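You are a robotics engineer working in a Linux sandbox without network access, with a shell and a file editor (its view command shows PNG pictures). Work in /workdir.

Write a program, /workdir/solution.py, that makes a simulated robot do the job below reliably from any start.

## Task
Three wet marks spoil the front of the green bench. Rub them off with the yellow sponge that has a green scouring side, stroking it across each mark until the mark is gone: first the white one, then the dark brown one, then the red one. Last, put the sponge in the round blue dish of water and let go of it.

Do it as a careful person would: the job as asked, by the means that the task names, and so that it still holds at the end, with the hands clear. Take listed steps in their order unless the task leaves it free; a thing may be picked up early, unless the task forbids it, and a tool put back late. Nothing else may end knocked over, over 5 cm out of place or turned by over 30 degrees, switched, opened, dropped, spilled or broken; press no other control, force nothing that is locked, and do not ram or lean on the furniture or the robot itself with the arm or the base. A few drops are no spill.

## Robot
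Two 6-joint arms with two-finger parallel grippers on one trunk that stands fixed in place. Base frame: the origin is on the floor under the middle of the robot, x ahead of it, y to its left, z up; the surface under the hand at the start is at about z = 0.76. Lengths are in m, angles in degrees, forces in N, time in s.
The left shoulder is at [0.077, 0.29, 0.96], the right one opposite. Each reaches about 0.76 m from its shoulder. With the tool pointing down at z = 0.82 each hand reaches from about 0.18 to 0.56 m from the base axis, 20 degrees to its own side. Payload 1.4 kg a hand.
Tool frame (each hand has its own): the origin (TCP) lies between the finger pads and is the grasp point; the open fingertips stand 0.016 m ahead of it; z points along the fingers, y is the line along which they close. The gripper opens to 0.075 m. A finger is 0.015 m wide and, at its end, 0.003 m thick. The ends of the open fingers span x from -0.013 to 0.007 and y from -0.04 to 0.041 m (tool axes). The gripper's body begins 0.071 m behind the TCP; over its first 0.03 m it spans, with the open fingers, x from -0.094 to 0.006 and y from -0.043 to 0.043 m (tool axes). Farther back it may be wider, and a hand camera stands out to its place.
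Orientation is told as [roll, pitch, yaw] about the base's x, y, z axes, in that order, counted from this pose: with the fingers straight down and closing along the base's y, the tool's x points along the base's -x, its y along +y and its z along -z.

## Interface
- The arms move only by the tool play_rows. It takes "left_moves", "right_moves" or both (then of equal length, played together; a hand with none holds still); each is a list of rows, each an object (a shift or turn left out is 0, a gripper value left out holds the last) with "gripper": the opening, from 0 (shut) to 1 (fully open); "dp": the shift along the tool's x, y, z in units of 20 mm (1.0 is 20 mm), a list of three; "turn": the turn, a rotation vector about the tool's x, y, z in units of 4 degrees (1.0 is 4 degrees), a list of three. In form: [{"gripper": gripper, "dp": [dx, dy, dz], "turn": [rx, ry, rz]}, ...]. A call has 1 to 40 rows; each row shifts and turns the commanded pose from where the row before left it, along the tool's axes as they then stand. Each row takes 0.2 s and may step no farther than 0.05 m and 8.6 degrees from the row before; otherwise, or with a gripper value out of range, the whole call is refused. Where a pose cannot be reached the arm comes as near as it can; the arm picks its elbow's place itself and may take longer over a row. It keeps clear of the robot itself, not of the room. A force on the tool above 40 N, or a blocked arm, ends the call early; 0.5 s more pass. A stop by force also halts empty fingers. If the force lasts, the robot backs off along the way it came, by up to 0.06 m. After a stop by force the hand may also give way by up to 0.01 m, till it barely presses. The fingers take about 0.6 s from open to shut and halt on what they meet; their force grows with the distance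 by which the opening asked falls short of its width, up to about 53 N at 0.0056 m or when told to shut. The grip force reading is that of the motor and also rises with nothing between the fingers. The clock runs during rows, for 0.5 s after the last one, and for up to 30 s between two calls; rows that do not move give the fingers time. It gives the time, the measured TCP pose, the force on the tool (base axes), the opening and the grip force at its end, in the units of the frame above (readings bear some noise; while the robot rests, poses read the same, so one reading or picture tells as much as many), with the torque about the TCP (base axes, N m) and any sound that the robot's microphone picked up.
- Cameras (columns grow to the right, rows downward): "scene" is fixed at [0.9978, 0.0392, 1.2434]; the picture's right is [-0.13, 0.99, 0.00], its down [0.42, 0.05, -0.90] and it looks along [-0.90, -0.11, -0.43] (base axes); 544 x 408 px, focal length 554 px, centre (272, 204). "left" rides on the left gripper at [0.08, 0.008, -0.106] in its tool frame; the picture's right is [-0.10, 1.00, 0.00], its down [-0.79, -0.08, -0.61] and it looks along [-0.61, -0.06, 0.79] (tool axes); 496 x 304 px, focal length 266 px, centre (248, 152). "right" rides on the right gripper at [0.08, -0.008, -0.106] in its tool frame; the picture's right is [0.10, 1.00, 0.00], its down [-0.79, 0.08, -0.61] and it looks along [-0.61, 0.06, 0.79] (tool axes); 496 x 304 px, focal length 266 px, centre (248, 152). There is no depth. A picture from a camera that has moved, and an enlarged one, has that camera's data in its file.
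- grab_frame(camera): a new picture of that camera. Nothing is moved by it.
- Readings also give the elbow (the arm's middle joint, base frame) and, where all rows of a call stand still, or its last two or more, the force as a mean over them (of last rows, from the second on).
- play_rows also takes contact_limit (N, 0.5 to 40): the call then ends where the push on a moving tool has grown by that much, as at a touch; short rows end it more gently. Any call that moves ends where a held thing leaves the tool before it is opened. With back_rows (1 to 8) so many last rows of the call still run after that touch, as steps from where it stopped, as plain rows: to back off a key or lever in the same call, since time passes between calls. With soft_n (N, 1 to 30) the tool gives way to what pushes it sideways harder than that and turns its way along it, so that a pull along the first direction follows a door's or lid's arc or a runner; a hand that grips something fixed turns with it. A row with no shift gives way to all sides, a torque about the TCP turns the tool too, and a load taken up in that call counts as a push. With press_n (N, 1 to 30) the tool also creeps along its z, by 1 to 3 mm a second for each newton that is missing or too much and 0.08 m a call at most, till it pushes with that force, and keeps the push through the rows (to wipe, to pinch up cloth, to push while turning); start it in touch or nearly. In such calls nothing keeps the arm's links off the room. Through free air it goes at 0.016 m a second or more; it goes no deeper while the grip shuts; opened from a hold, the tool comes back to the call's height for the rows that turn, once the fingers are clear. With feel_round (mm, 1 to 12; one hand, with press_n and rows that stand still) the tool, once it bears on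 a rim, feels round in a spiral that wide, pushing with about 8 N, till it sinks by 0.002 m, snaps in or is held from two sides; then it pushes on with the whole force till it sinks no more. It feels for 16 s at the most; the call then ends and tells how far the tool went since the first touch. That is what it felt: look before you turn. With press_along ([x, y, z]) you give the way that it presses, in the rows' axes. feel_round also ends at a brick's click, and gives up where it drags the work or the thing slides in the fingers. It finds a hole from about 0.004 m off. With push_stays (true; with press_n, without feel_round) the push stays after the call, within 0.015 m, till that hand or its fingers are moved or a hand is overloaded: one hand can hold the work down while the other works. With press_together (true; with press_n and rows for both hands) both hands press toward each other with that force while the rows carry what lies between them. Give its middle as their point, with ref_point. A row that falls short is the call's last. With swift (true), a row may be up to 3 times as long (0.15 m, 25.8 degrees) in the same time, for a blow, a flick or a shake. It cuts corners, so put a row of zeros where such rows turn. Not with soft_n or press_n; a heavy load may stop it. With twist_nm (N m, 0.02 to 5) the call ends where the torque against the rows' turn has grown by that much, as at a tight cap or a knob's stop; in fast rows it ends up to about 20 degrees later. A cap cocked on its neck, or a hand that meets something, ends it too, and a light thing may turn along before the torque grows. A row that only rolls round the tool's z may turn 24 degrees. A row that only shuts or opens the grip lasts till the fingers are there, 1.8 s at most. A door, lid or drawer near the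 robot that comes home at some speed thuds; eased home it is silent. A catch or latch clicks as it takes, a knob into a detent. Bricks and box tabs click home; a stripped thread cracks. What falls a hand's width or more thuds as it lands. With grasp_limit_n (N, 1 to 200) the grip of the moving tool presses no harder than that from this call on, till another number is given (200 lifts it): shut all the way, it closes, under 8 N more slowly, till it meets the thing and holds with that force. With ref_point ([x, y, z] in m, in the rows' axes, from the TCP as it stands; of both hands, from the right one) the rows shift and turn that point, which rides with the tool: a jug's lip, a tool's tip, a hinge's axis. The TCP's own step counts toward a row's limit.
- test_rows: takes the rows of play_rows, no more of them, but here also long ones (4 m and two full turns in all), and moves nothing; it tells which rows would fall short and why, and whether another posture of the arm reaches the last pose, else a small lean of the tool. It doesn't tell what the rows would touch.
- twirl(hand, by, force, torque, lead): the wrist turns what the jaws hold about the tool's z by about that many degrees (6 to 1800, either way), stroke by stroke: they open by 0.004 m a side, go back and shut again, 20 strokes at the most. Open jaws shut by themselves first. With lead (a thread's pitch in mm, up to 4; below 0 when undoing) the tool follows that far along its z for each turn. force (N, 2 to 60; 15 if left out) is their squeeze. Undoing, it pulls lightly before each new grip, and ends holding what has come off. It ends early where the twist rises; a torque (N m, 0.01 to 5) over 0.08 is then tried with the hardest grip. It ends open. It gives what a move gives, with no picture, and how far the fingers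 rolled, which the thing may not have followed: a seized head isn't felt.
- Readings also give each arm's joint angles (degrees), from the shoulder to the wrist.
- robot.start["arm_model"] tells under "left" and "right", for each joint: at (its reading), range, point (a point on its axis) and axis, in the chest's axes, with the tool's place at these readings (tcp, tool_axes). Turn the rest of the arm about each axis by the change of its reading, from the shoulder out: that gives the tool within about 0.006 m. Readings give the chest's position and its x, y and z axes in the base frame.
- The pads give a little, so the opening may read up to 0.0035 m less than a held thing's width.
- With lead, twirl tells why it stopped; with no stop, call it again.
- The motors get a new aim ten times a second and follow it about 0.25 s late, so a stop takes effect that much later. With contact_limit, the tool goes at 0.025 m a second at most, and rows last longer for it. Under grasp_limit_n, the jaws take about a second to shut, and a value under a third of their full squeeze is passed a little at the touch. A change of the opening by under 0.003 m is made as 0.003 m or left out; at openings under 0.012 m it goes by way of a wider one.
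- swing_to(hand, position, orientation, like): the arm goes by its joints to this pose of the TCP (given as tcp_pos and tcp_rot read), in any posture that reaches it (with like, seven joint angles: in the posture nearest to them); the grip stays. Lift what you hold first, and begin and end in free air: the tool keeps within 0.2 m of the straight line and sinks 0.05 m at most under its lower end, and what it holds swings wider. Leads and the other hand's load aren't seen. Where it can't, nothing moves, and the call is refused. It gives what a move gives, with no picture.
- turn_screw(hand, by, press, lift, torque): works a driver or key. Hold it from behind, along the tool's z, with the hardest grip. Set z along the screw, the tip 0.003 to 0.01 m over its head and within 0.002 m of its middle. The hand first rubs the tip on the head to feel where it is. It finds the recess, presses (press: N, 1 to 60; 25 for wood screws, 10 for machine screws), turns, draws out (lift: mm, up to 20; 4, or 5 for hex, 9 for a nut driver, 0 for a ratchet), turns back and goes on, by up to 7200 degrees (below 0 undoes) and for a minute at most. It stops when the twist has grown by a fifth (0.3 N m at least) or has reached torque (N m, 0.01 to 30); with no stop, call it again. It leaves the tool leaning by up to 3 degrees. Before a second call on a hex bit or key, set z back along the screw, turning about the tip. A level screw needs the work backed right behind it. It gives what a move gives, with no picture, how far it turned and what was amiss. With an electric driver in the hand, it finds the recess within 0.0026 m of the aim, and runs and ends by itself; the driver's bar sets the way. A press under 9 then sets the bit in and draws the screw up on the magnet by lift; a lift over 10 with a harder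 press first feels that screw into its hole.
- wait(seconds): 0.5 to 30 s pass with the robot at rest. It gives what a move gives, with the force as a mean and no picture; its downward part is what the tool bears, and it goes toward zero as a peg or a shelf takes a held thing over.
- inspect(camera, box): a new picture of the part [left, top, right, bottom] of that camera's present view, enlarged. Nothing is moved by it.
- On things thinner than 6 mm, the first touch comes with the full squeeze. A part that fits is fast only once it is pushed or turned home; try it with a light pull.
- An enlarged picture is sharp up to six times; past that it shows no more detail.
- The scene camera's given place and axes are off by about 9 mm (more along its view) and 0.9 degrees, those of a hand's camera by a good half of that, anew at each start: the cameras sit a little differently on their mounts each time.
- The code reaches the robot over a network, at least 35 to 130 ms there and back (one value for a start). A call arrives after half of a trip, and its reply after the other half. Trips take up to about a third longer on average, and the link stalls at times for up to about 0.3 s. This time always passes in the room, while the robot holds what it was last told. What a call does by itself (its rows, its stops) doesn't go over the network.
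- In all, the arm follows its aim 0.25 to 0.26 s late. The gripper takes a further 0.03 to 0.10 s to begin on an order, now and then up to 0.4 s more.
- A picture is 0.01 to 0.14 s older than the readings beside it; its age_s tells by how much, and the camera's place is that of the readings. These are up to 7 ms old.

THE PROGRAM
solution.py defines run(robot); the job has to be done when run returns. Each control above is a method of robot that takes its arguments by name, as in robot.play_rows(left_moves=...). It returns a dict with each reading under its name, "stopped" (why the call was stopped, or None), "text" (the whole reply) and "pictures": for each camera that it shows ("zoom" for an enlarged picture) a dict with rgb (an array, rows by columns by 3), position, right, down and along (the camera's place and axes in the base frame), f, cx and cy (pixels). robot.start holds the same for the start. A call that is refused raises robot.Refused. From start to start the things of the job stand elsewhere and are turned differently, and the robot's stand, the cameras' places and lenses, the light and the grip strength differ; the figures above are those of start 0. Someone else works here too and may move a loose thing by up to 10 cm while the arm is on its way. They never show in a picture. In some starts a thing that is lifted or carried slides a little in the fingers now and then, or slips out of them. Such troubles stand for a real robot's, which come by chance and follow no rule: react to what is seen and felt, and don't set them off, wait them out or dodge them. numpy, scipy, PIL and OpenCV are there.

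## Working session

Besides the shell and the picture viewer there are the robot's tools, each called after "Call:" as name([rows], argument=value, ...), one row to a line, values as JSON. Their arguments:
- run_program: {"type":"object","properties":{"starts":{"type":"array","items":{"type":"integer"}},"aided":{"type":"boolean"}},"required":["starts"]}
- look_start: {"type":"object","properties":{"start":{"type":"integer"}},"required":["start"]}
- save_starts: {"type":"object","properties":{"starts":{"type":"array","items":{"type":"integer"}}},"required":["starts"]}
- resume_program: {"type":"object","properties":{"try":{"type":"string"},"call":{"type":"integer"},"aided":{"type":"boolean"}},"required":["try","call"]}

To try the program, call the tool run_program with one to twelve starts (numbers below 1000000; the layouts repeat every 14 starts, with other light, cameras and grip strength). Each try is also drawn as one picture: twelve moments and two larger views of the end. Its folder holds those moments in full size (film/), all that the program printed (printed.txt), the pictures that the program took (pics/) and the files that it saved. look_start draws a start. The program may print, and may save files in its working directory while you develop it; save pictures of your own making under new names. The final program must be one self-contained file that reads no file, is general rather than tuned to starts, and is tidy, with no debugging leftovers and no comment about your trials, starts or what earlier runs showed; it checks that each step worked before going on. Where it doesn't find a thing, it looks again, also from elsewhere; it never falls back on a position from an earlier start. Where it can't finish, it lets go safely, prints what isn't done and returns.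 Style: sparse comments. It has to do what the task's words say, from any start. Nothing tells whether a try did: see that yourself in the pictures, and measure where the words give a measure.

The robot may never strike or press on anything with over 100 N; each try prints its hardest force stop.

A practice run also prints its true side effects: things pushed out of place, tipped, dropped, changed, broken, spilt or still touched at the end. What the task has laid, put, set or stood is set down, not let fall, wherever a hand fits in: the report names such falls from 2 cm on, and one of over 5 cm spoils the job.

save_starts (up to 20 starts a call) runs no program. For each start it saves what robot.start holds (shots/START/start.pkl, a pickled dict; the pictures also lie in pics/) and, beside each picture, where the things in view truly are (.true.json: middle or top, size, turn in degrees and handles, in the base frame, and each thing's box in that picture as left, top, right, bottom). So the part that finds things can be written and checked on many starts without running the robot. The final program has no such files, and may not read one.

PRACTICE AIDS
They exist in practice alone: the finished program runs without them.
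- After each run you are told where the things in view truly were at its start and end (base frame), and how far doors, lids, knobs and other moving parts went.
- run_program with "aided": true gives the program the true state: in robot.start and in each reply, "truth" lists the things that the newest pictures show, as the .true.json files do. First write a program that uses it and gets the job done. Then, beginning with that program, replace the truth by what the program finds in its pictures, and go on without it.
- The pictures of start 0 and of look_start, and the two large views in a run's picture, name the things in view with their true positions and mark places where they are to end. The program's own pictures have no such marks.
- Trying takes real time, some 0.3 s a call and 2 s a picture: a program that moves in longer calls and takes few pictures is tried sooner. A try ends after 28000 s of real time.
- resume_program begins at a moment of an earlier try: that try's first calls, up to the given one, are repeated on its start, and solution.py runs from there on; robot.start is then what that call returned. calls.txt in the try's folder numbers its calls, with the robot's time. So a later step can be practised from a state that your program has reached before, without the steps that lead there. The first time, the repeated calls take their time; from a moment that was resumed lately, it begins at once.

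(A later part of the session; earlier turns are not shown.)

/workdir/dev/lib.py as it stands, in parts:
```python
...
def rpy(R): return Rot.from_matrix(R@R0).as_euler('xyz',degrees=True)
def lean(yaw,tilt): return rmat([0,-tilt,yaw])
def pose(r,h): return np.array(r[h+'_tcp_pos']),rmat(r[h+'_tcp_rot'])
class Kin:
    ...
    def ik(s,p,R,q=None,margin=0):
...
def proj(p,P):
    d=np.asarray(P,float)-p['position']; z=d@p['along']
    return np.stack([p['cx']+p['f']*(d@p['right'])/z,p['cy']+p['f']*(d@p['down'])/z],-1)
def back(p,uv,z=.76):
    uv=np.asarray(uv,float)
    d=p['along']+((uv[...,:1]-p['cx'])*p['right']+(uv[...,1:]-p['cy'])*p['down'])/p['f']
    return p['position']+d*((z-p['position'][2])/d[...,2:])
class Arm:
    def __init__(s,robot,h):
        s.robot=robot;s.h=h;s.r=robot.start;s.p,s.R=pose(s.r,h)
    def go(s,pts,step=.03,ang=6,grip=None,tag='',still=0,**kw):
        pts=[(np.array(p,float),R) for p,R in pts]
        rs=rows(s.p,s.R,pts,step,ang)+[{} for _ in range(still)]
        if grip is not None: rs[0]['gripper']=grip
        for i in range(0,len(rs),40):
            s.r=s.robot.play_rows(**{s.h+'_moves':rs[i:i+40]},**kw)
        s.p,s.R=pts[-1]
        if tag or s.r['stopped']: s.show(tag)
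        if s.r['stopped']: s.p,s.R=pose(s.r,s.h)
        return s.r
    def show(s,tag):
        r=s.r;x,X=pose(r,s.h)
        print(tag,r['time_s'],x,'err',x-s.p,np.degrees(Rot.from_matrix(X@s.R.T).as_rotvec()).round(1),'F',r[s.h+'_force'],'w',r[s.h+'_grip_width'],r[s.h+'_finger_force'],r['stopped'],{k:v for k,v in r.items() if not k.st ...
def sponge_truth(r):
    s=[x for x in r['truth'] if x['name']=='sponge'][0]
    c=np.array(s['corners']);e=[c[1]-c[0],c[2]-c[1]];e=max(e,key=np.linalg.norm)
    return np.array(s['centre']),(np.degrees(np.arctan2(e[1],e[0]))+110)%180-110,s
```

View /workdir/dev/t.png

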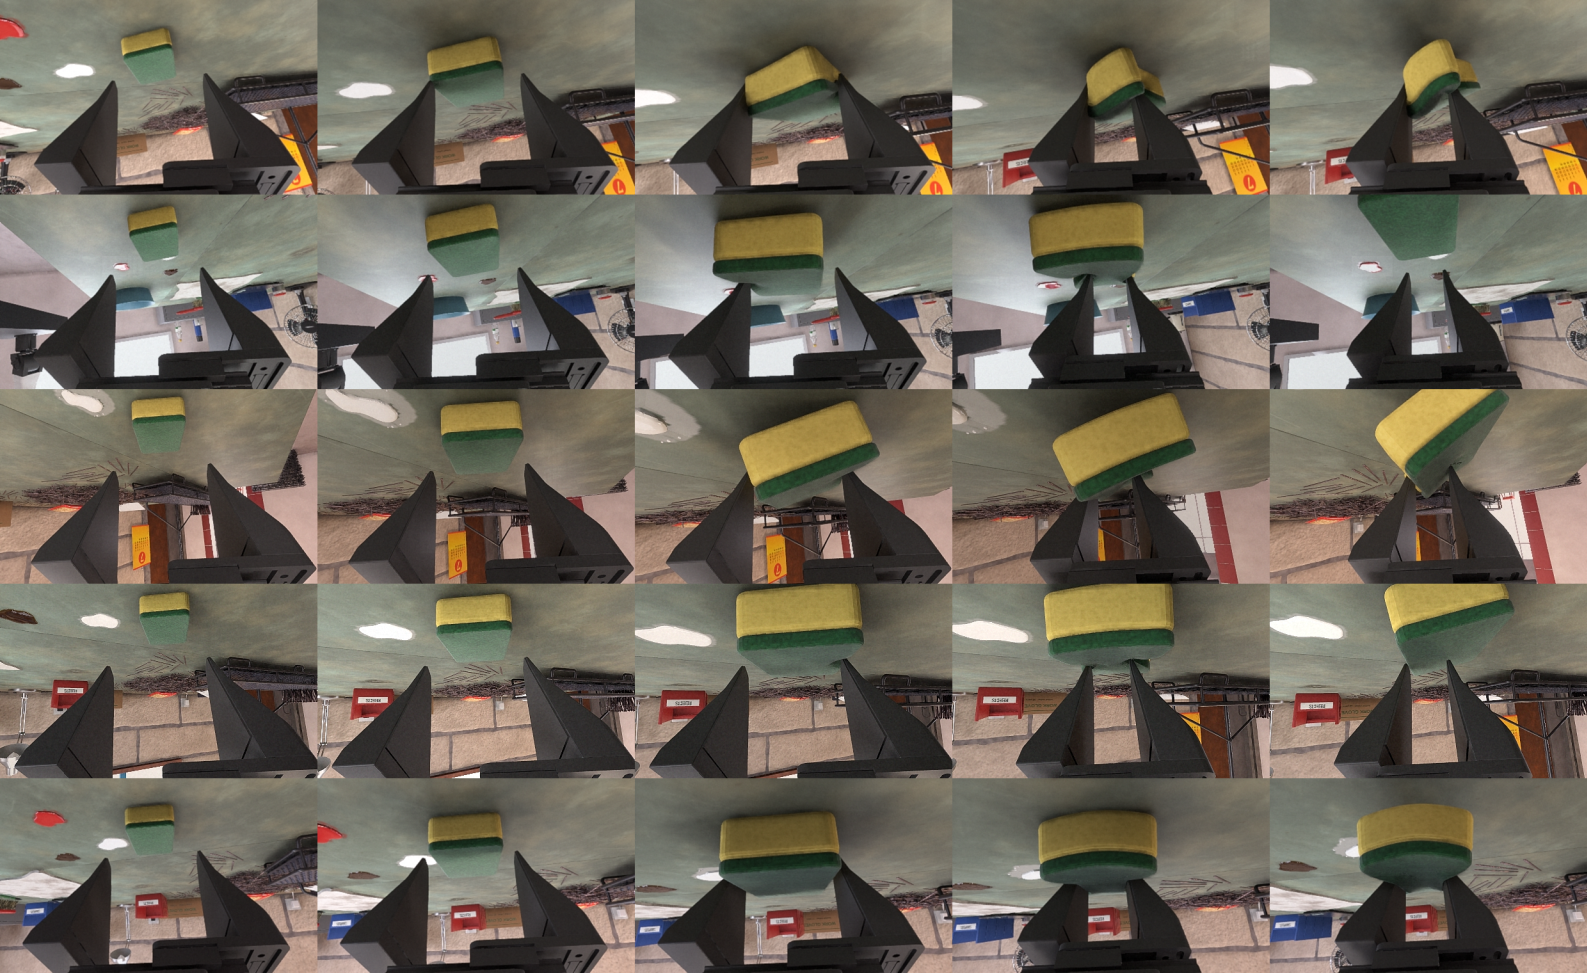

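```bash
cd /workdir; python3 - <<'E'
import pickle,numpy as np,cv2,glob
rows=[]
for s in (1,5,7,12,9,2):
    log=pickle.load(open(glob.glob(f'runs/006_start{s}/**/log.pkl',recursive=True)[0],'rb'))
    ims=[]
    L=[r['pictures'][c]['rgb'] for t,c,r,_ in log if t in('near','survey')]
    for im in (L[0],L[3],L[4],L[5]):
        f=np.log(cv2.GaussianBlur(im.astype('f'),(0,0),.8)+6)
        g=f[...,1]-.5*(f[...,0]+f[...,2]); y=np.minimum(f[...,0],f[...,1])-f[...,2]
        v=np.dstack([(f[...,0]-f[...,1]+.1)*400,(g-.05)*600,(y)*300])
        ims.append(np.clip(v,0,255).astype('u1')[:230])
    rows.append(np.hstack(ims))
cv2.imwrite('dev/t.png',cv2.resize(np.vstack(rows)[...,::-1],None,fx=.75,fy=.75,interpolation=cv2.INTER_AREA))
E
```

```text
(no output)
```

View /workdir/dev/t.png

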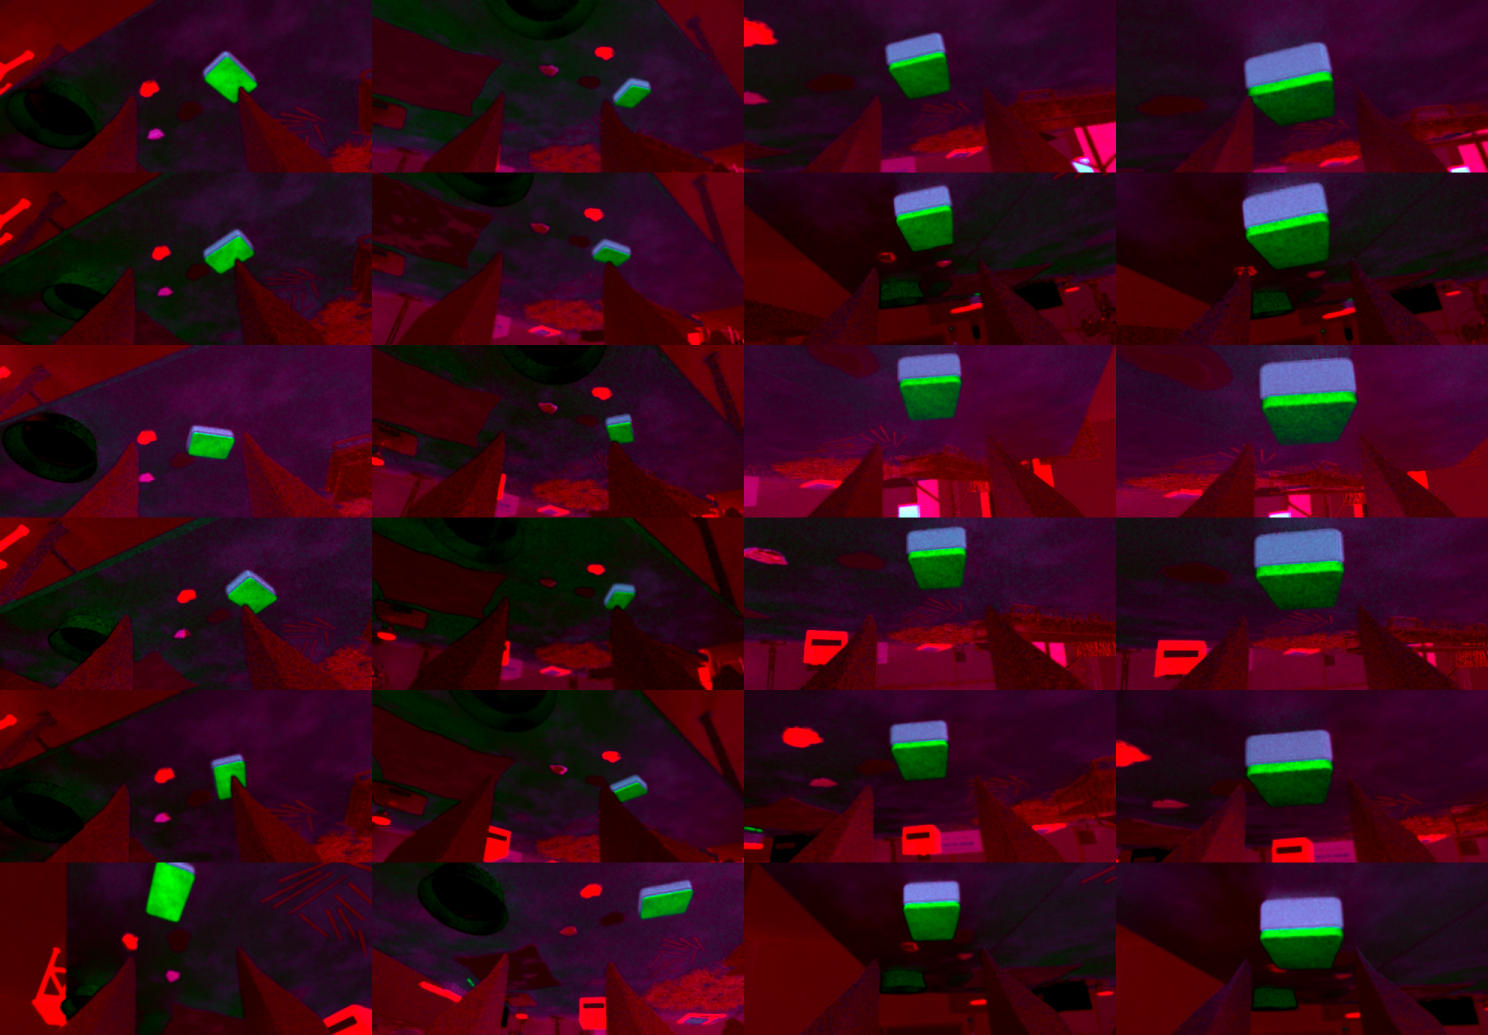

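```bash
cd /workdir; cat > dev/vis.py <<'E'
import numpy as np,cv2
from scipy.optimize import least_squares
from scipy.spatial.transform import Rotation as Rot
from lib import proj,back
def slab(L,W,z0,z1,rc,r0,r1):
    pts=[]
    for z,r,s in ((z0,r0,1),(z1,r1,-1)):
        for b in (0,np.pi/4,np.pi/2):
            inset=r*(1-np.sin(b)); zz=z+s*r*(1-np.cos(b))
            for k,(sx,sy) in enumerate(((1,1),(-1,1),(-1,-1),(1,-1))):
                for a in np.radians([0,30,60,90])+k*np.pi/2:
                    pts.append([sx*(L/2-rc)+(rc-inset)*np.cos(a),sy*(W/2-rc)+(rc-inset)*np.sin(a),zz])
    return np.array(pts)
def model(d):
    L,W,H,t,rc,r0,r1=d
    return slab(L,W,-H/2,H/2,rc,r0,r1),slab(L,W,H/2-t,H/2,rc,1e-4,r1)
DIM=[.09,.06,.032,.008,.006,.003,.003]
def feats(rgb):
    f=np.log(cv2.GaussianBlur(rgb.astype('f'),(0,0),.7)+6)
    r,g,b=f[...,0],f[...,1],f[...,2]
    yellow=(np.minimum(r,g)-b>.55)&(g-r<.12)&(r-g<.35)
    green=(g-.5*(r+b)>.225)&(g-r>=.12)&(g-b>.08)
    dark=(f.max(2)<np.log(85))&(f.max(2)-f.min(2)<.25)&(g-.5*(r+b)<.035)
    return yellow,green,dark
def outlines(p):
    y,g,dark=feats(p['rgb'])
    m=cv2.morphologyEx((y|g).astype('u1'),cv2.MORPH_CLOSE,np.ones((3,3)))
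    m=cv2.morphologyEx(m,cv2.MORPH_OPEN,np.ones((5,5)))
    n,lab=cv2.connectedComponents(m)
    sc=[min((y&(lab==i)).sum()*4,(g&(lab==i)).sum()) for i in range(1,n)]
    if not sc: return None
    m=lab==1+np.argmax(sc)
    bad=cv2.dilate(cv2.morphologyEx(dark.astype('u1'),cv2.MORPH_OPEN,np.ones((5,5))),np.ones((9,9)))>0
    bad[:2]=bad[-2:]=True;bad[:,:2]=bad[:,-2:]=True
    def cont(k,keep):
        c=max(cv2.findContours(k.astype('u1'),cv2.RETR_EXTERNAL,cv2.CHAIN_APPROX_NONE)[0],key=len)[:,0]
        c=c[keep[c[:,1],c[:,0]]]
        return c[::max(1,len(c)//120)]+.5
    return cont(m,~bad),cont(m&g,~bad&(cv2.dilate((y&m).astype('u1'),np.ones((3,3)))>0)),m
def gap(p,P,pts):
    uv=proj(p,P)
    h=uv[cv2.convexHull(uv.astype('f'),returnPoints=False)[:,0]]
    e=np.roll(h,-1,0)-h; n=np.c_[e[:,1],-e[:,0]]/(np.linalg.norm(e,axis=1)[:,None]+1e-9)
    return (pts@n.T-(h*n).sum(1)).max(1)+.45
def resid(x,p,o,mod,c0):
    R=Rot.from_euler('zyx',[x[3],x[4],x[5]]).as_matrix()
    return np.r_[gap(p,mod[0]@R.T+x[:3],o[0]),gap(p,mod[1]@R.T+x[:3],o[1]),x[4:6]/.04]
def fit(p,o,c,yaw,mod):
    s=least_squares(resid,np.r_[c,yaw,0,0],args=(p,o,mod,c),loss='soft_l1',x_scale=[.01]*3+[.1]*3)
    return s
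E
cat > dev/cal1.py <<'E'
import sys; sys.path.insert(0,'dev')
from lib import *; from vis import *
import glob
np.set_printoptions(precision=1,suppress=True,linewidth=200)
D=[]
for f in sorted(glob.glob('runs/006_*/log.pkl')):
    for t,c,r,a in pickle.load(open(f,'rb')):
        if t=='near':
            p=r['pictures'][c];o=outlines(p);ct,yaw,_=sponge_truth(r)
            D.append([f,p,o,ct,np.radians(yaw),a,None])
d=np.array(DIM)
for it in range(4):
    mod=model(d)
    for e in D: e[6]=fit(e[1],e[2],e[3],e[4],mod).x
    def R(v):
        mod=model(np.r_[v[0],.06,v[1:6]]); return np.concatenate([resid(v[6+6*i:12+6*i],e[1],e[2],mod,None) for i,e in enumerate(D)])
    s=least_squares(R,np.r_[d[0],d[2:],np.concatenate([e[6] for e in D])],loss='soft_l1',x_scale=[.002]*6+([.01]*3+[.1]*3)*len(D),max_nfev=8)
    d=np.r_[s.x[0],.06,s.x[1:6]]; print(d*1000,s.cost)
    if it==1: break
mod=model(d);ims=[]
for f,p,o,ct,yaw,a,x in D:
    s=fit(p,o,ct,yaw,mod);x=s.x
    R=Rot.from_euler('zyx',x[3:6]).as_matrix(); Rt=Rot.from_euler('z',yaw).as_matrix()
    E=Rt@R.T; tcp,T=pose(a,'left')
    true=ct+E@(tcp-x[:3])
    print(f[9:17],'rms %.2f'%np.sqrt(np.mean(s.fun**2)),'rot',np.degrees(Rot.from_matrix(E).as_rotvec()),'tool',T.T@np.degrees(Rot.from_matrix(E).as_rotvec()),'tcp err',(true-tcp)*1000,'cam err',(ct+E@(p['position']-x[:3])-p['position'])*1000)
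    im=p['rgb'].copy()
    for m in mod: cv2.polylines(im,[cv2.convexHull(((proj(p,m@R.T+x[:3])-.5)*16).astype('i'))],True,(255,0,255),1,cv2.LINE_AA,4)
    ims.append(im[:170,150:350])
cv2.imwrite('dev/t.png',np.vstack([np.hstack(ims[k:k+5]) for k in range(0,20,5)])[...,::-1])
E
time python3 dev/cal1.py
```

```text
[90.3 60.  29.3  7.5  1.7  2.7  2.7] 9381.595564748319
[89.6 60.  27.2  6.8 -0.7  4.1  1.3] 3974.7212848132212
start0/l rms 1.40 rot [-31.6  -8.9   1.6] tool [  0.5 -32.8  -2.2] tcp err [-19.3  40.  -42. ] cam err [ -21.7   35.2 -116.7]
start0/l rms 1.23 rot [-28.3  -5.8   0.1] tool [  2.6 -28.7  -2.6] tcp err [-7.8 21.7  0.6] cam err [ -7.5  19.2 -65.3]
start1/l rms 3.27 rot [ 15.4 -13.1   1.7] tool [ -8.5 -17.7   5.1] tcp err [-32.3 -10.2 -38.7] cam err [-33.3 -16.7 -78.7]
start1/l rms 0.89 rot [ 13.5 -16.6  -3.1] tool [ -3.  -20.4   6.7] tcp err [-16.    2.8 -15. ] cam err [-19.8   8.3 -60.7]
start10/ rms 2.49 rot [-21.8 -26.   -8.6] tool [  5.4 -34.    6.4] tcp err [-38.1  47.2 -43.5] cam err [ -19.4   56.8 -120. ]
start10/ rms 1.04 rot [-17.4 -22.4  -1.8] tool [  0.2 -28.4   2.3] tcp err [-25.7  14.2  -0.5] cam err [-22.   16.6 -65.3]
start12/ rms 1.39 rot [ 14.5 -28.2  -0.6] tool [  1.1 -31.7  -0.4] tcp err [-37.1 -30.4 -39.1] cam err [ -34.7  -27.7 -111.9]
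start12/ rms 1.23 rot [ 12.8 -24.9   0.6] tool [  0.6 -28.   -1.6] tcp err [-16.1 -14.3   2.6] cam err [-14.1 -15.  -62.1]
start2/l rms 2.90 rot [-12.  -16.6   8.3] tool [ -6.3 -20.4  -5.7] tcp err [-40.    7.9 -27.6] cam err [-53.8  -5.7 -74.8]
start2/l rms 4.84 rot [-21.5 -14.9 -17.8] tool [ 16.8 -25.1   9.4] tcp err [-17.8  55.   -0.6] cam err [ 14.3  80.2 -60.4]
start4/l rms 2.82 rot [ -7.  -22.4   2.6] tool [ -6.4 -22.7   1.8] tcp err [-35.7   7.4 -35. ] cam err [-40.9   3.1 -87. ]
start4/l rms 1.00 rot [-11.7 -21.8  -8. ] tool [  3.7 -24.7   7.4] tcp err [-10.2  11.4  -7.5] cam err [  1.   26.  -63.4]
start5/l rms 4.68 rot [-17.8  -2.9 -82.6] tool [ 54.1 -18.6  62.2] tcp err [224.6 -15.8  22.6] cam err [376.1 -95.2  -7.3]
start5/l rms 1.20 rot [-27.  -10.4  -7.7] tool [  2.6 -28.9   7.3] tcp err [ 0.7 33.7 -1.7] cam err [ 18.8  34.4 -65.9]
start7/l rms 6.25 rot [-104.    79.3   -4.6] tool [-10.3 129.7  13.6] tcp err [ 172.2  226.7 -112.8] cam err [314.1 415.7 -65.2]
start7/l rms 1.27 rot [ 23.5 -14.5  -0.7] tool [  1.4 -27.6   0.4] tcp err [ -5.2 -12.2  -1.9] cam err [ -6.3 -10.8 -65.3]
start8/l rms 1.76 rot [ -1.2 -11.1   0.2] tool [ -0.9 -11.2   0.5] tcp err [-15.7  12.9 -19.7] cam err [-18.8  12.8 -45. ]
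start8/l rms 1.39 rot [ -6.8 -27.6  -7.9] tool [  6.1 -28.4   5.1] tcp err [-16.2  17.1  -7.3] cam err [ -8.9  33.8 -71.9]
start9/l rms 4.10 rot [ -6.9 -27.2  -4.5] tool [  5.3 -27.9   1.2] tcp err [-59.1  32.8 -53.7] cam err [ -55.3   42.4 -117.9]
start9/l rms 5.58 rot [-31.2 -23.6 -84. ] tool [ 75.2 -27.7  46.4] tcp err [ 72.3 123.2 -25.4] cam err [ 215.8  220.4 -106.1]
real	0m7.065s
user	0m9.214s
sys	0m0.172s
```

View /workdir/dev/t.png

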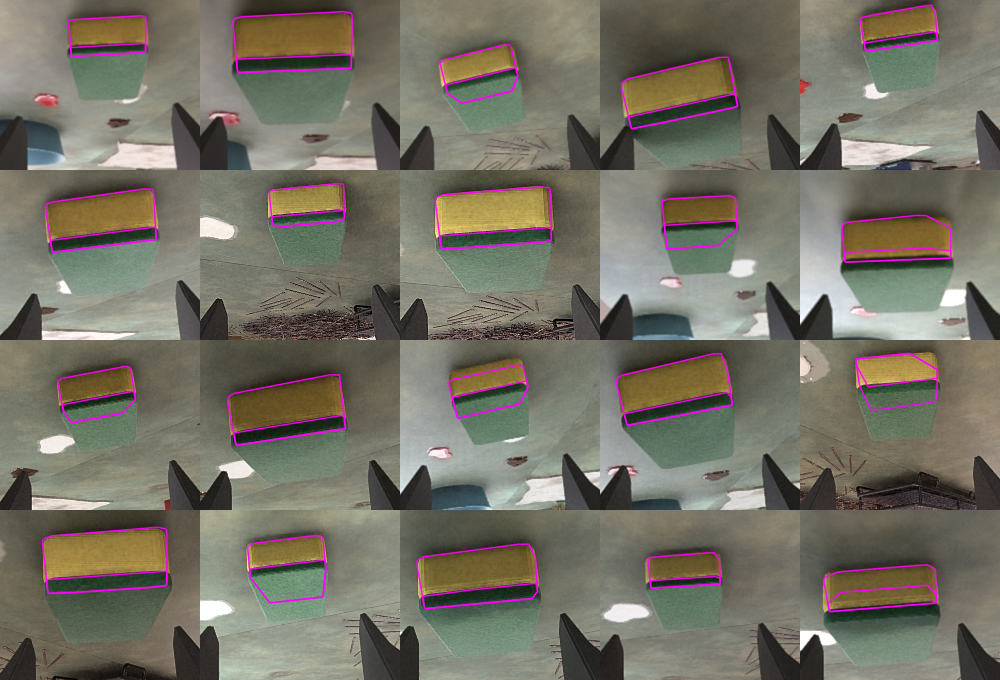

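```bash
cd /workdir; cat > dev/dbg.py <<'E'
import sys; sys.path.insert(0,'dev')
from lib import *; from vis import *
import glob
ims=[]
for f in sorted(glob.glob('runs/006_*/log.pkl'))[:5]:
    for t,c,r,a in pickle.load(open(f,'rb')):
        if t=='near':
            p=r['pictures'][c];o=outlines(p); im=p['rgb'].copy()
            y,g,d=feats(im)
            print(im[80,250],im[100,250],im[80,170],im[120,250])
            for q in o[0].astype(int): im[q[1],q[0]]=(255,0,255)
            for q in o[1].astype(int): im[q[1],q[0]]=(255,255,255)
            ims.append(np.vstack([im[:170,150:350],np.dstack([y,g,d]).astype('u1')[:170,150:350]*255]))
cv2.imwrite('dev/t.png',np.vstack([np.hstack(ims[k:k+5]) for k in range(0,10,5)])[...,::-1])
E
python3 dev/dbg.py
```

```text
[104 127 104] [140 147 133] [154 150 145] [157 158 145]
[ 92 109  91] [ 97 114  97] [143 139 134] [111 126 109]
[ 92 120  97] [101 129 105] [126 125 112] [113 140 117]
[131 110  52] [59 57 27] [75 75 64] [68 80 66]
[106 133 112] [144 146 134] [130 134 124] [128 127 118]
[111 139 117] [120 145 126] [130 133 123] [139 159 144]
[ 99 123 101] [117 118 107] [132 135 121] [138 134 118]
[102 123 103] [114 133 114] [147 146 127] [127 141 124]
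[ 90 118  96] [107 132 112] [167 168 166] [169 175 170]
[146 115  52] [103 128 105] [176 177 178] [130 155 133]
```

View /workdir/dev/t.png

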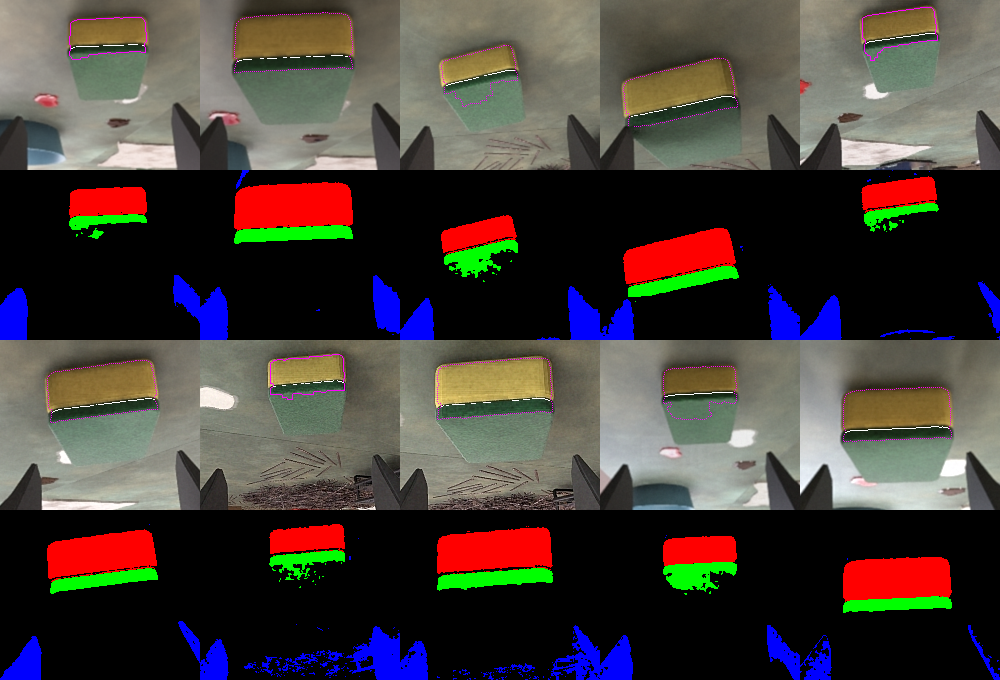

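```bash
cd /workdir; python3 - <<'E'
s=open('dev/vis.py').read()
a=s.index('def feats');b=s.index('def gap')
s=s[:a]+'''def box(n): return np.ones((n,n),'u1')
def outlines(p,dbg=False):
    f=np.log(cv2.GaussianBlur(p['rgb'].astype('f'),(0,0),.8)+6)
    r,g,b=f[...,0],f[...,1],f[...,2]
    gr=g-.5*(r+b)
    y=(np.minimum(r,g)-b>.5)&(g-r<.1)&(r-g<.4)
    deep=(gr>.25)&(g-r>=.1)&(g-b>.1)
    dark=(f.max(2)<np.log(90))&(f.max(2)-f.min(2)<.25)&(gr<.015)
    m=cv2.morphologyEx((y|deep).astype('u1'),cv2.MORPH_CLOSE,box(3))
    n,lab=cv2.connectedComponents(cv2.morphologyEx(m,cv2.MORPH_OPEN,box(3)))
    sc=np.minimum(np.bincount(lab[y],minlength=n)*2,np.bincount(lab[deep],minlength=n))[1:]
    if n<2 or sc.max()<25: return None
    seed=lab==1+np.argmax(sc)
    d=cv2.distanceTransform((~seed).astype('u1'),cv2.DIST_L2,3); size=np.sqrt(seed.sum())
    ring=(d>3)&(d<size)&~dark
    base=np.percentile(gr[ring],45)
    top=(gr>base+.05)&(g-r>.03)&(d<1.5*size)&~y
    pale=gr[top&(cv2.erode(top.astype('u1'),box(5))>0)]
    thr=base+max(.04,.5*(np.percentile(pale,30)-base))
    if dbg: print('base %.3f top %.3f thr %.3f'%(base,np.percentile(pale,30),thr))
    gm=top&(gr>thr)
    m=cv2.morphologyEx((y|gm).astype('u1'),cv2.MORPH_CLOSE,box(3))
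    n,lab=cv2.connectedComponents(cv2.morphologyEx(m,cv2.MORPH_OPEN,box(5)))
    m=lab==1+np.argmax(np.bincount(lab[seed],minlength=n)[1:])
    bad=cv2.dilate(cv2.morphologyEx((dark&~m).astype('u1'),cv2.MORPH_OPEN,box(5)),box(9))>0
    bad[:2]=bad[-2:]=True;bad[:,:2]=bad[:,-2:]=True
    def cont(k,keep):
        c=max(cv2.findContours(k.astype('u1'),cv2.RETR_EXTERNAL,cv2.CHAIN_APPROX_NONE)[0],key=len)[:,0]
        n=max(1,len(c)//120)
        c=c[keep[c[:,1],c[:,0]]]
        return c[::n]+.5
    return cont(m,~bad),cont(cv2.morphologyEx((m&~y).astype('u1'),cv2.MORPH_OPEN,box(3)),~bad&(cv2.dilate((y&m).astype('u1'),box(3))>0)),m
'''+s[b:]
open('dev/vis.py','w').write(s)
E
sed -i 's/o=outlines(p);ct/o=outlines(p,0);ct/' dev/cal1.py; python3 dev/cal1.py
```

```text
[91.6 60.  30.   6.1  7.6  3.4  0.8] 523.361240902118
[91.6 60.  30.   6.1  7.6  3.4  0.8] 523.3614430752259
start0/l rms 0.42 rot [-3.5  1.5  2. ] tool [ 0.8 -2.9 -3.2] tcp err [  2.7 -16.4  -4.7] cam err [ -0.9 -15.9 -11.4]
start0/l rms 0.58 rot [-2.9  2.1  2. ] tool [ 0.9 -2.1 -3.4] tcp err [  3.2 -13.5  -0.3] cam err [ -0.2 -13.5  -5.2]
start1/l rms 0.48 rot [ 5.2  5.3 -3.8] tool [-2.8  3.1  7.2] tcp err [ 10.   15.  -19.8] cam err [ 10.8  20.  -11.6]
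start1/l rms 0.61 rot [ 4.   5.8 -4. ] tool [-1.9  3.9  6.8] tcp err [  7.8  11.1 -15.3] cam err [ 8.8 17.3 -5.4]
start10/ rms 0.44 rot [-1.1 -4.1 -0.4] tool [-1.1 -3.8  1.4] tcp err [  0.3 -11.   -0.8] cam err [-0.8 -9.9 -9.2]
start10/ rms 0.55 rot [-0.8 -3.7  0. ] tool [-1.4 -3.4  1.1] tcp err [ 0.3 -9.9  4.1] cam err [-1.5 -9.5 -3.4]
start12/ rms 0.54 rot [-0.6 -4.7 -1.1] tool [ 2.9 -3.8 -1. ] tcp err [12.9  2.4 -1. ] cam err [  9.7   4.9 -10.1]
start12/ rms 0.93 rot [-0.  -4.9 -1. ] tool [ 2.5 -4.3 -0.9] tcp err [12.1  3.3  3.8] cam err [ 9.   5.3 -6.3]
start2/l rms 0.45 rot [-2.9 -0.5  2.2] tool [ 0.  -2.2 -2.9] tcp err [ 1.4 -5.9 -6.8] cam err [ -2.2  -8.3 -12. ]
start2/l rms 0.65 rot [-2.8  0.1  2.2] tool [ 0.4 -1.7 -3.1] tcp err [ 4.1 -3.4 -2.3] cam err [ 0.8 -5.6 -6.4]
start4/l rms 0.42 rot [ 1.4 -2.9 -3.2] tool [-0.  -1.7  4.2] tcp err [ 10.4  -7.7 -11.9] cam err [ 13.3  -2.5 -15.4]
start4/l rms 0.68 rot [ 1.5 -3.  -2.9] tool [-0.4 -1.7  4. ] tcp err [ 9.  -4.3 -7. ] cam err [ 11.4   0.1 -10.4]
start5/l rms 0.43 rot [-1.  -4.9 -2.7] tool [-1.8 -2.3  4.9] tcp err [ 3.9 -5.7 -3.2] cam err [ 7.4 -4.  -7.6]
start5/l rms 0.52 rot [-0.7 -4.4 -2.4] tool [-1.5 -1.8  4.5] tcp err [ 4.4 -3.9  1.8] cam err [ 7.7 -2.5 -1.7]
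start7/l rms 0.42 rot [ 3.2 -1.3  2.7] tool [-2.1 -3.4 -1.8] tcp err [ 16.   18.5 -10. ] cam err [ 20.7  13.7 -17.7]
start7/l rms 0.49 rot [ 2.3 -0.7  2.7] tool [-2.1 -2.4 -1.7] tcp err [11.9 15.7 -5.8] cam err [ 16.8  11.3 -11. ]
start8/l rms 0.42 rot [1.9 1.1 1.1] tool [-2.   1.5  0.3] tcp err [ 16.5   3.8 -11.5] cam err [16.5  0.5 -8.1]
start8/l rms 0.71 rot [1.9 1.2 0.8] tool [-1.7  1.5  0.4] tcp err [15.4  3.8 -7.2] cam err [15.6  1.1 -3.5]
start9/l rms 0.53 rot [0.1 1.9 2.7] tool [-1.7  1.9 -2.1] tcp err [  8.1   3.5 -14.4] cam err [  8.1  -2.6 -10.1]
start9/l rms 0.85 rot [-0.   2.6  2.4] tool [-1.3  2.5 -2.1] tcp err [ 6.4  4.5 -9. ] cam err [ 7.  -0.8 -3.4]
```

View /workdir/dev/t.png

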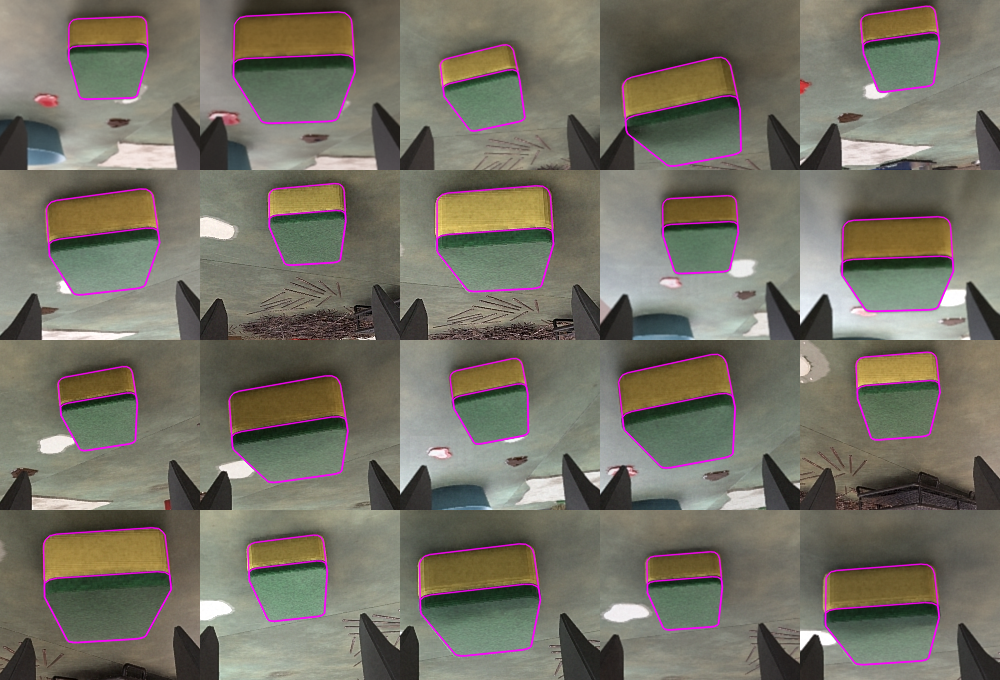

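```bash
cd /workdir; sed -i 's/v\[0\],.06,v/v[0],.066,v/; s/s.x\[0\],.06,s/s.x[0],.066,s/' dev/cal1.py; sed -i 's/^DIM=.*/DIM=[.1,.066,.033,.0067,.008,.0037,.001]/' dev/vis.py; python3 dev/cal1.py | cut -c1-15,17-45,66-; cat > dev/tips.py <<'E'
import sys; sys.path.insert(0,'dev')
from lib import *
import glob
np.set_printoptions(precision=1,suppress=True,linewidth=200)
def tips(rgb):
    f=np.log(cv2.GaussianBlur(rgb.astype('f'),(0,0),.8)+6)
    out=[]
    for u0,u1 in ((125,225),(275,375)):
        w=f[85:175,u0:u1]; v=w.max(2)
        lo=np.percentile(v[60:],15); hi=np.median(v[:30])
        m=(v<lo+.6*(hi-lo))&(w[...,1]-.5*(w[...,0]+w[...,2])<.05)
        n,lab,st,_=cv2.connectedComponentsWithStats(cv2.morphologyEx(m.astype('u1'),cv2.MORPH_OPEN,np.ones((3,3))))
        if n<2: return None
        k=1+np.argmax(st[1:,4]); top=st[k,1]
        vs,us=np.nonzero(lab[top:top+6]==k)
        if top<5 or len(us)>70 or top>60: return None
        out.append([u0+us.mean()+.5,85+top])
    return np.array(out)
if __name__=='__main__':
  for h in ('left','right'):
    A=[]
    for s in range(20):
        st=pickle.load(open(f'shots/{s}/start.pkl','rb')); L=[st['pictures'][h]['rgb']]
        for f in glob.glob(f'runs/006_start{s}/log.pkl'):
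            L+=[r['pictures'][c]['rgb'] for t,c,r,a in pickle.load(open(f,'rb')) if t in('survey','near') and c==h]
        T=[tips(x) for x in L]; ok=[t.ravel() for t in T if t is not None]
        if ok: A.append(np.median(ok,0)); print(h,s,len(ok),len(T),A[-1],np.ptp(ok,axis=0))
        else: print(h,s,'none')
    m=np.mean(A,0).reshape(2,2); print(m,np.std(A,0))
    p=st['pictures'][h]; x,R=pose(st,h)
    q={k:(R.T@(p[k]-x) if k=='position' else R.T@p[k]) if k in('position','right','down','along') else p[k] for k in p}
    print({k:q[k]*1000 for k in ('position','right','down','along')}); print(back(q,m,.016)*1000)
E
python3 dev/tips.py
```

```text
[100.8  66.   3.9   6.7   8.3   3.7   0.9] 5
[100.8  66.   3.9   6.7   8.3   3.7   0.9] 5
start0/l rms 0.2 rot [-3.5  1.5  2. ] tool [err [-4.8  4.8  7.2] cam err [-8.3  5.2  0.5]
start0/l rms 0.8 rot [-2.9  2.1  2. ] tool [err [-1.5  1.9  7.1] cam err [-4.8  1.9  2.1]
start1/l rms 0.8 rot [ 5.2  5.3 -3.8] tool [err [-11.3   9.2  -7.8] cam err [-10.5  14.2   0.4]
start1/l rms 0.1 rot [ 4.   5.8 -4. ] tool [err [-8.1  6.9 -8.4] cam err [-7.1 13.1  1.6]
start10/ rms 0.4 rot [-1.1 -4.1 -0.4] tool [err [-17.5   4.   11.6] cam err [-18.7   5.1   3.2]
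start10/ rms 0.5 rot [-0.8 -3.7  0. ] tool [err [-13.    1.4  11.6] cam err [-14.8   1.8   4.2]
start12/ rms 0.4 rot [-0.6 -4.7 -1.1] tool [err [-7.8 -8.3 11.1] cam err [-11.   -5.8   2. ]
start12/ rms 0.3 rot [-0.  -4.9 -1. ] tool [err [-3.  -4.2 10.9] cam err [-6.1 -2.1  0.8]
start2/l rms 0.5 rot [-2.9 -0.5  2.2] tool [err [-16.6   9.1   5.2] cam err [-20.2   6.7   0.1]
start2/l rms 0.5 rot [-2.8  0.1  2.2] tool [err [-9.   8.   4.5] cam err [-12.3   5.8   0.4]
start4/l rms 0.2 rot [ 1.4 -2.9 -3.2] tool [err [-8.3  5.4 -0.2] cam err [-5.4 10.6 -3.7]
start4/l rms 0.8 rot [ 1.5 -3.  -2.9] tool [err [-4.3  5.8 -0.3] cam err [-1.8 10.3 -3.7]
start5/l rms 0.3 rot [-1.  -4.9 -2.7] tool [err [-1.1 17.   9.3] cam err [ 2.4 18.7  4.9]
start5/l rms 0.2 rot [-0.7 -4.4 -2.4] tool [err [ 1.3 12.7  9.6] cam err [ 4.6 14.1  6.2]
start7/l rms 0.2 rot [ 3.2 -1.3  2.7] tool [err [ 5.4 -0.4  1.5] cam err [10.1 -5.2 -6.2]
start7/l rms 0.9 rot [ 2.3 -0.7  2.7] tool [err [4.5 1.9 1.1] cam err [ 9.4 -2.4 -4.2]
start8/l rms 0.2 rot [1.9 1.1 1.1] tool [-2. [-4.9  9.   0.9] cam err [-4.9  5.7  4.4]
start8/l rms 0.1 rot [1.9 1.2 0.8] tool [-1. [-0.1  8.   0.2] cam err [0.1 5.2 3.8]
start9/l rms 0.3 rot [0.1 1.9 2.7] tool [-1. [-14.6   7.3  -2.2] cam err [-14.6   1.3   2. ]
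start9/l rms 0.5 rot [-0.   2.6  2.4] tool [err [-10.1   7.6  -1.9] cam err [-9.5  2.3  3.7]
left 0 5 5 [168.3 116.  327.6 103. ] [0.5 1.  0.5 2. ]
left 1 5 5 [176.1 127.  322.2 115. ] [0.7 3.  1.8 2. ]
left 2 5 5 [174.4 125.  320.7 114. ] [1.6 6.  1.2 3. ]
left 3 1 1 [169.1 124.  323.6 110. ] [0. 0. 0. 0.]
left 4 4 5 [173.2 132.  323.8 121. ] [0.3 1.  1.4 3. ]
left 5 5 5 [172.8 126.  317.2 116. ] [0.3 1.  1.  4. ]
left 6 1 1 [174.5 128.  327.8 115. ] [0. 0. 0. 0.]
left 7 5 5 [177.4 128.  329.  116. ] [0.9 1.  0.1 0. ]
left 8 5 5 [159.7 118.  315.1 105. ] [1.2 3.  2.3 8. ]
left 9 5 5 [164.9 125.  312.3 114. ] [0.4 1.  0.5 2. ]
left 10 5 5 [183.6 124.  331.5 111. ] [0.8 1.  0.4 0. ]
left 11 1 1 [188.6 134.  333.8 122. ] [0. 0. 0. 0.]
left 12 4 5 [168.3 130.  327.5 115. ] [0.3 2.  1.3 2. ]
left 13 1 1 [171.5 127.  315.5 115. ] [0. 0. 0. 0.]
left 14 1 1 [185.5 127.  328.7 115. ] [0. 0. 0. 0.]
left 15 1 1 [179.9 137.  330.4 125. ] [0. 0. 0. 0.]
left 16 1 1 [170.  130.  322.5 115. ] [0. 0. 0. 0.]
left 17 1 1 [175.8 127.  337.4 112. ] [0. 0. 0. 0.]
left 18 1 1 [176.7 124.  333.6 111. ] [0. 0. 0. 0.]
left 19 1 1 [168.2 130.  313.2 117. ] [0. 0. 0. 0.]
[[173.9 127. ]
 [324.7 114.3]] [6.8 4.7 7.1 5. ]
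{'position': array([  79.9,    8.6, -105.5]), 'right': array([-98.7, 995.1,  -0.4]), 'down': array([-786.1,  -78.3, -613.1]), 'along': array([-610. ,  -60.1,  790.1])}
[[  7.1 -38.8  16. ]
 [  6.9  41.6  16. ]]
right 0 3 3 [181.4 117.  330.3 130. ] [0.7 1.  0.1 0. ]
right 1 3 3 [172.9 124.  312.6 135. ] [0.9 1.  0.4 1. ]
right 2 3 3 [177.8 121.  318.9 132. ] [0.8 1.  0.3 0. ]
right 3 1 1 [171.3 125.  318.4 138. ] [0. 0. 0. 0.]
right 4 3 3 [166.6 123.  307.1 135. ] [0.8 1.  0.2 1. ]
right 5 3 3 [170.  105.  317.2 119. ] [0.8 1.  0.6 1. ]
right 6 1 1 [177.4 115.  330.  127. ] [0. 0. 0. 0.]
right 7 3 3 [173.2 115.  324.  128. ] [0.5 1.  0.3 2. ]
right 8 3 3 [166.6 115.  306.  128. ] [0.4 0.  1.1 1. ]
right 9 3 3 [158.  112.  311.8 124. ] [0.6 0.  0.  0. ]
right 10 3 3 [173.5 118.  321.3 131. ] [0.4 1.  0.6 2. ]
right 11 1 1 [174.8 130.  325.1 141. ] [0. 0. 0. 0.]
right 12 3 3 [178.4 106.  328.1 118. ] [1.3 3.  0.5 1. ]
right 13 1 1 [179.  111.  340.1 125. ] [0. 0. 0. 0.]
right 14 1 1 [156.9 108.  312.8 122. ] [0. 0. 0. 0.]
right 15 1 1 [183.1 110.  334.2 123. ] [0. 0. 0. 0.]
right 16 1 1 [149.  105.  311.9 122. ] [0. 0. 0. 0.]
right 17 1 1 [168.9 121.  315.6 133. ] [0. 0. 0. 0.]
right 18 1 1 [181.5 126.  328.4 138. ] [0. 0. 0. 0.]
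right 19 1 1 [184.6 127.  323.4 141. ] [0. 0. 0. 0.]
[[172.2 116.7]
 [320.9 129.5]] [9.1 7.6 9.  6.9]
{'position': array([  78.2,   -7.2, -107.1]), 'right': array([ 97.1, 995.3,  -1.6]), 'down': array([-786.8,   75.8, -612.6]), 'along': array([-609.5,   60.7,  790.5])}
[[  3.  -40.1  16. ]
 [  2.7  40.7  16. ]]
```

```bash
cd /workdir; sed -i 's/^DIM=.*/DIM=[.099,.065,.0322,.0066,.008,.0036,.001]/' dev/vis.py
python3 - <<'E'
s=open('dev/lib.py').read()
s=s.replace("        print(tag,r['time_s']","        say(tag,r['time_s']").replace("class Arm:","def say(*a):\n    print(*a,file=open('log.txt','a'))\nclass Arm:")
open('dev/lib.py','w').write(s)
E
cat > solution.py <<'E'
import sys; sys.path.insert(0,'/workdir/dev')
from lib import *
from vis import *
from tips import tips
np.set_printoptions(precision=4,suppress=True,linewidth=200)
def aim(eye,target,off=22):
    d=np.array(target)-eye
    R=lean(np.degrees(np.arctan2(d[1],d[0])),np.degrees(np.arctan2(np.hypot(*d[:2]),-d[2]))-off)
    return eye-R@np.array([.08,0,-.106]),R
def run(robot):
    a=Arm(robot,'left');k=Kin(robot.start,'left')
    log=[('start',None,robot.start,robot.start)]
    def snap(tag):
        r=robot.grab_frame(camera='left'); log.append((tag,'left',r,a.r)); return r['pictures']['left']
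    c,yaw,_=sponge_truth(robot.start)
    az=np.degrees(np.arctan2(c[1]-.3,c[0]-.06))
    T=[]
    for rel,tilt,dist in ((0,0,.3),(-40,10,.25),(-75,20,.25),(-60,40,.22),(-20,35,.3),(0,40,.22),(30,20,.25),(70,10,.25),(60,40,.22),(0,20,.22)):
        R=lean(az+rel,tilt); ray=R@np.array([-np.sin(np.radians(22)),0,np.cos(np.radians(22))])
        p=c-ray*dist-R@np.array([.08,0,-.106])
        if k.ik(p,R,margin=.03)[1]>1e-3: continue
        a.go([(p,R)],still=1); pic=snap('look'); t=tips(pic['rgb'])
        if t is not None: T.append(t)
    T=np.median(T,0)
    x,X=pose(a.r,'left')
    P=x+np.array([[.005,-.04,.016],[.005,.04,.016]])@X.T
    sh=least_squares(lambda s:(proj(pic,P-X@s)-T).ravel(),np.zeros(3)).x; say('mount',sh)
    mod=model(DIM); R=lean(yaw,40); d=lean(yaw,0)@[-1,0,0]
    a.go([(c-d*.09+[0,0,.09],R)],still=1)
    off=np.array([-.09,0,.09])
    for nxt in ([-.04,0,.04],[-.03,0,.033],[-.03,0,.033],[0,0,.005],None):
        pic=dict(snap('near')); x,X=pose(a.r,'left'); pic['position']=pic['position']+X@sh
        s=fit(pic,outlines(pic),x-Rot.from_euler('z',yaw,degrees=True).apply(off),np.radians(yaw),mod)
        RS=Rot.from_euler('zyx',s.x[3:6]).as_matrix(); E=Rot.from_euler('z',s.x[3]).as_matrix()@RS.T
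        say('rel',RS.T@(x-s.x[:3]),rpy(RS.T@X),'rms',np.sqrt(np.mean(s.fun**2)))
        if nxt is None: break
        off=np.array(nxt)
        Rd=RS@lean(0,40); dp=E@(s.x[:3]+RS@off-x)
        a.go([(a.p+dp,Rd@X.T@a.R)],step=.01,still=1,tag='servo')
    a.go([(a.p,a.R)],grip=.03/.075,still=3,tag='grip')
    a.go([(a.p,a.R)],still=3,tag='grip'); snap('grip')
    a.go([(a.p+[0,0,.06],a.R)],step=.01,tag='lift'); snap('held')
    for P in ([.55,.2,0,40],[.62,.04,0,40],[.55,-.08,0,40],[.45,.05,0,40],[.45,.05,50,40],[.45,.05,-50,40],[.4,.2,-70,40],[.4,.2,70,40],[.4,-.1,0,40],[.4,.3,0,20],[.45,.1,0,10],[.55,.1,20,30],[.55,.1,-20,40]):
        yaw=np.degrees(np.arctan2(P[1]-.3,P[0]-.06))+P[2]
        a.go([(np.r_[P[:2],.88],lean(yaw,P[3]))],still=1); log.append(('carry','left',a.r,a.r))
    snap('held')
    pickle.dump(log,open('log.pkl','wb'))
E
```

```text
(no output)
```

Call:
run_program(starts=[1,5,7,12], aided=true)

```text
start 1: the program ran to its end; ended at 69 s after 49 calls; force stops 0; side effects: sponge is still touched; picture: runs/007_start1/film.png
truly, at the start (base frame, m): sponge middle [0.448, 0.219, 0.776]; blue water dish middle [0.351, -0.161, 0.787], turned 25.0 degrees
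truly, at the end (base frame, m): sponge middle [0.411, 0.183, 0.869]; blue water dish middle [0.351, -0.161, 0.787], turned 25.0 degrees; steel strip middle [0.636, 0.296, 0.761], turned 57.0 degrees; steel strip middle [0.659, 0.299, 0.761], turned 64.0 degrees; steel strip middle [0.645, 0.334, 0.761], turned 49.0 degrees; steel strip middle [0.65, 0.363, 0.761], turned 36.0 degrees; steel strip middle [0.692, 0.304, 0.761], turned 70.0 degrees; steel strip middle [0.74, 0.376, 0.761], turned 11.0 degrees; steel strip middle [0.782, 0.275, 0.761], turned -22.0 degrees; steel strip middle [0.775, 0.314, 0.761], turned -6.0 degrees; steel strip middle [0.778, 0.341, 0.761], turned -5.0 degrees; steel strip middle [0.804, 0.289, 0.761], turned -18.0 degrees

start 5: the program ran to its end; ended at 73 s after 47 calls; force stops 0; side effects: sponge is still touched; picture: runs/007_start5/film.png
truly, at the start (base frame, m): sponge middle [0.511, 0.193, 0.776]; blue water dish middle [0.465, -0.211, 0.787], turned 89.0 degrees
truly, at the end (base frame, m): sponge middle [0.46, 0.15, 0.899]; blue water dish middle [0.465, -0.211, 0.787], turned 89.0 degrees; steel strip middle [0.686, 0.296, 0.761], turned 57.0 degrees; steel strip middle [0.709, 0.299, 0.761], turned 64.0 degrees; steel strip middle [0.695, 0.334, 0.761], turned 49.0 degrees; steel strip middle [0.742, 0.304, 0.761], turned 70.0 degrees; steel strip middle [0.796, 0.256, 0.761], turned -8.0 degrees; steel strip middle [0.832, 0.275, 0.761], turned -22.0 degrees; steel strip middle [0.825, 0.314, 0.761], turned -6.0 degrees; steel strip middle [0.828, 0.341, 0.761], turned -5.0 degrees; steel strip middle [0.854, 0.289, 0.761], turned -18.0 degrees

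start 7: the program ran to its end; ended at 71 s after 47 calls; force stops 0; side effects: sponge is still touched; picture: runs/007_start7/film.png
truly, at the start (base frame, m): sponge middle [0.504, 0.185, 0.776]; blue water dish middle [0.391, -0.133, 0.787], turned -170.0 degrees
truly, at the end (base frame, m): sponge middle [0.413, 0.181, 0.872]; blue water dish middle [0.391, -0.133, 0.787], turned -170.0 degrees; steel strip middle [0.686, 0.296, 0.761], turned 57.0 degrees; steel strip middle [0.709, 0.299, 0.761], turned 64.0 degrees; steel strip middle [0.695, 0.334, 0.761], turned 49.0 degrees; steel strip middle [0.7, 0.362, 0.761], turned 36.0 degrees; steel strip middle [0.742, 0.304, 0.761], turned 70.0 degrees; steel strip middle [0.79, 0.376, 0.761], turned 11.0 degrees

start 12: the program ran to its end; ended at 69 s after 47 calls; force stops 0; side effects: sponge is still touched; picture: runs/007_start12/film.png
truly, at the start (base frame, m): sponge middle [0.538, 0.239, 0.776]; blue water dish middle [0.516, -0.199, 0.787], turned 127.0 degrees
truly, at the end (base frame, m): sponge middle [0.401, 0.167, 0.9]; blue water dish middle [0.516, -0.199, 0.787], turned 127.0 degrees; steel strip middle [0.736, 0.346, 0.761], turned 57.0 degrees; steel strip middle [0.759, 0.349, 0.761], turned 64.0 degrees; steel strip middle [0.745, 0.384, 0.761], turned 49.0 degrees; steel strip middle [0.75, 0.413, 0.761], turned 36.0 degrees
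```

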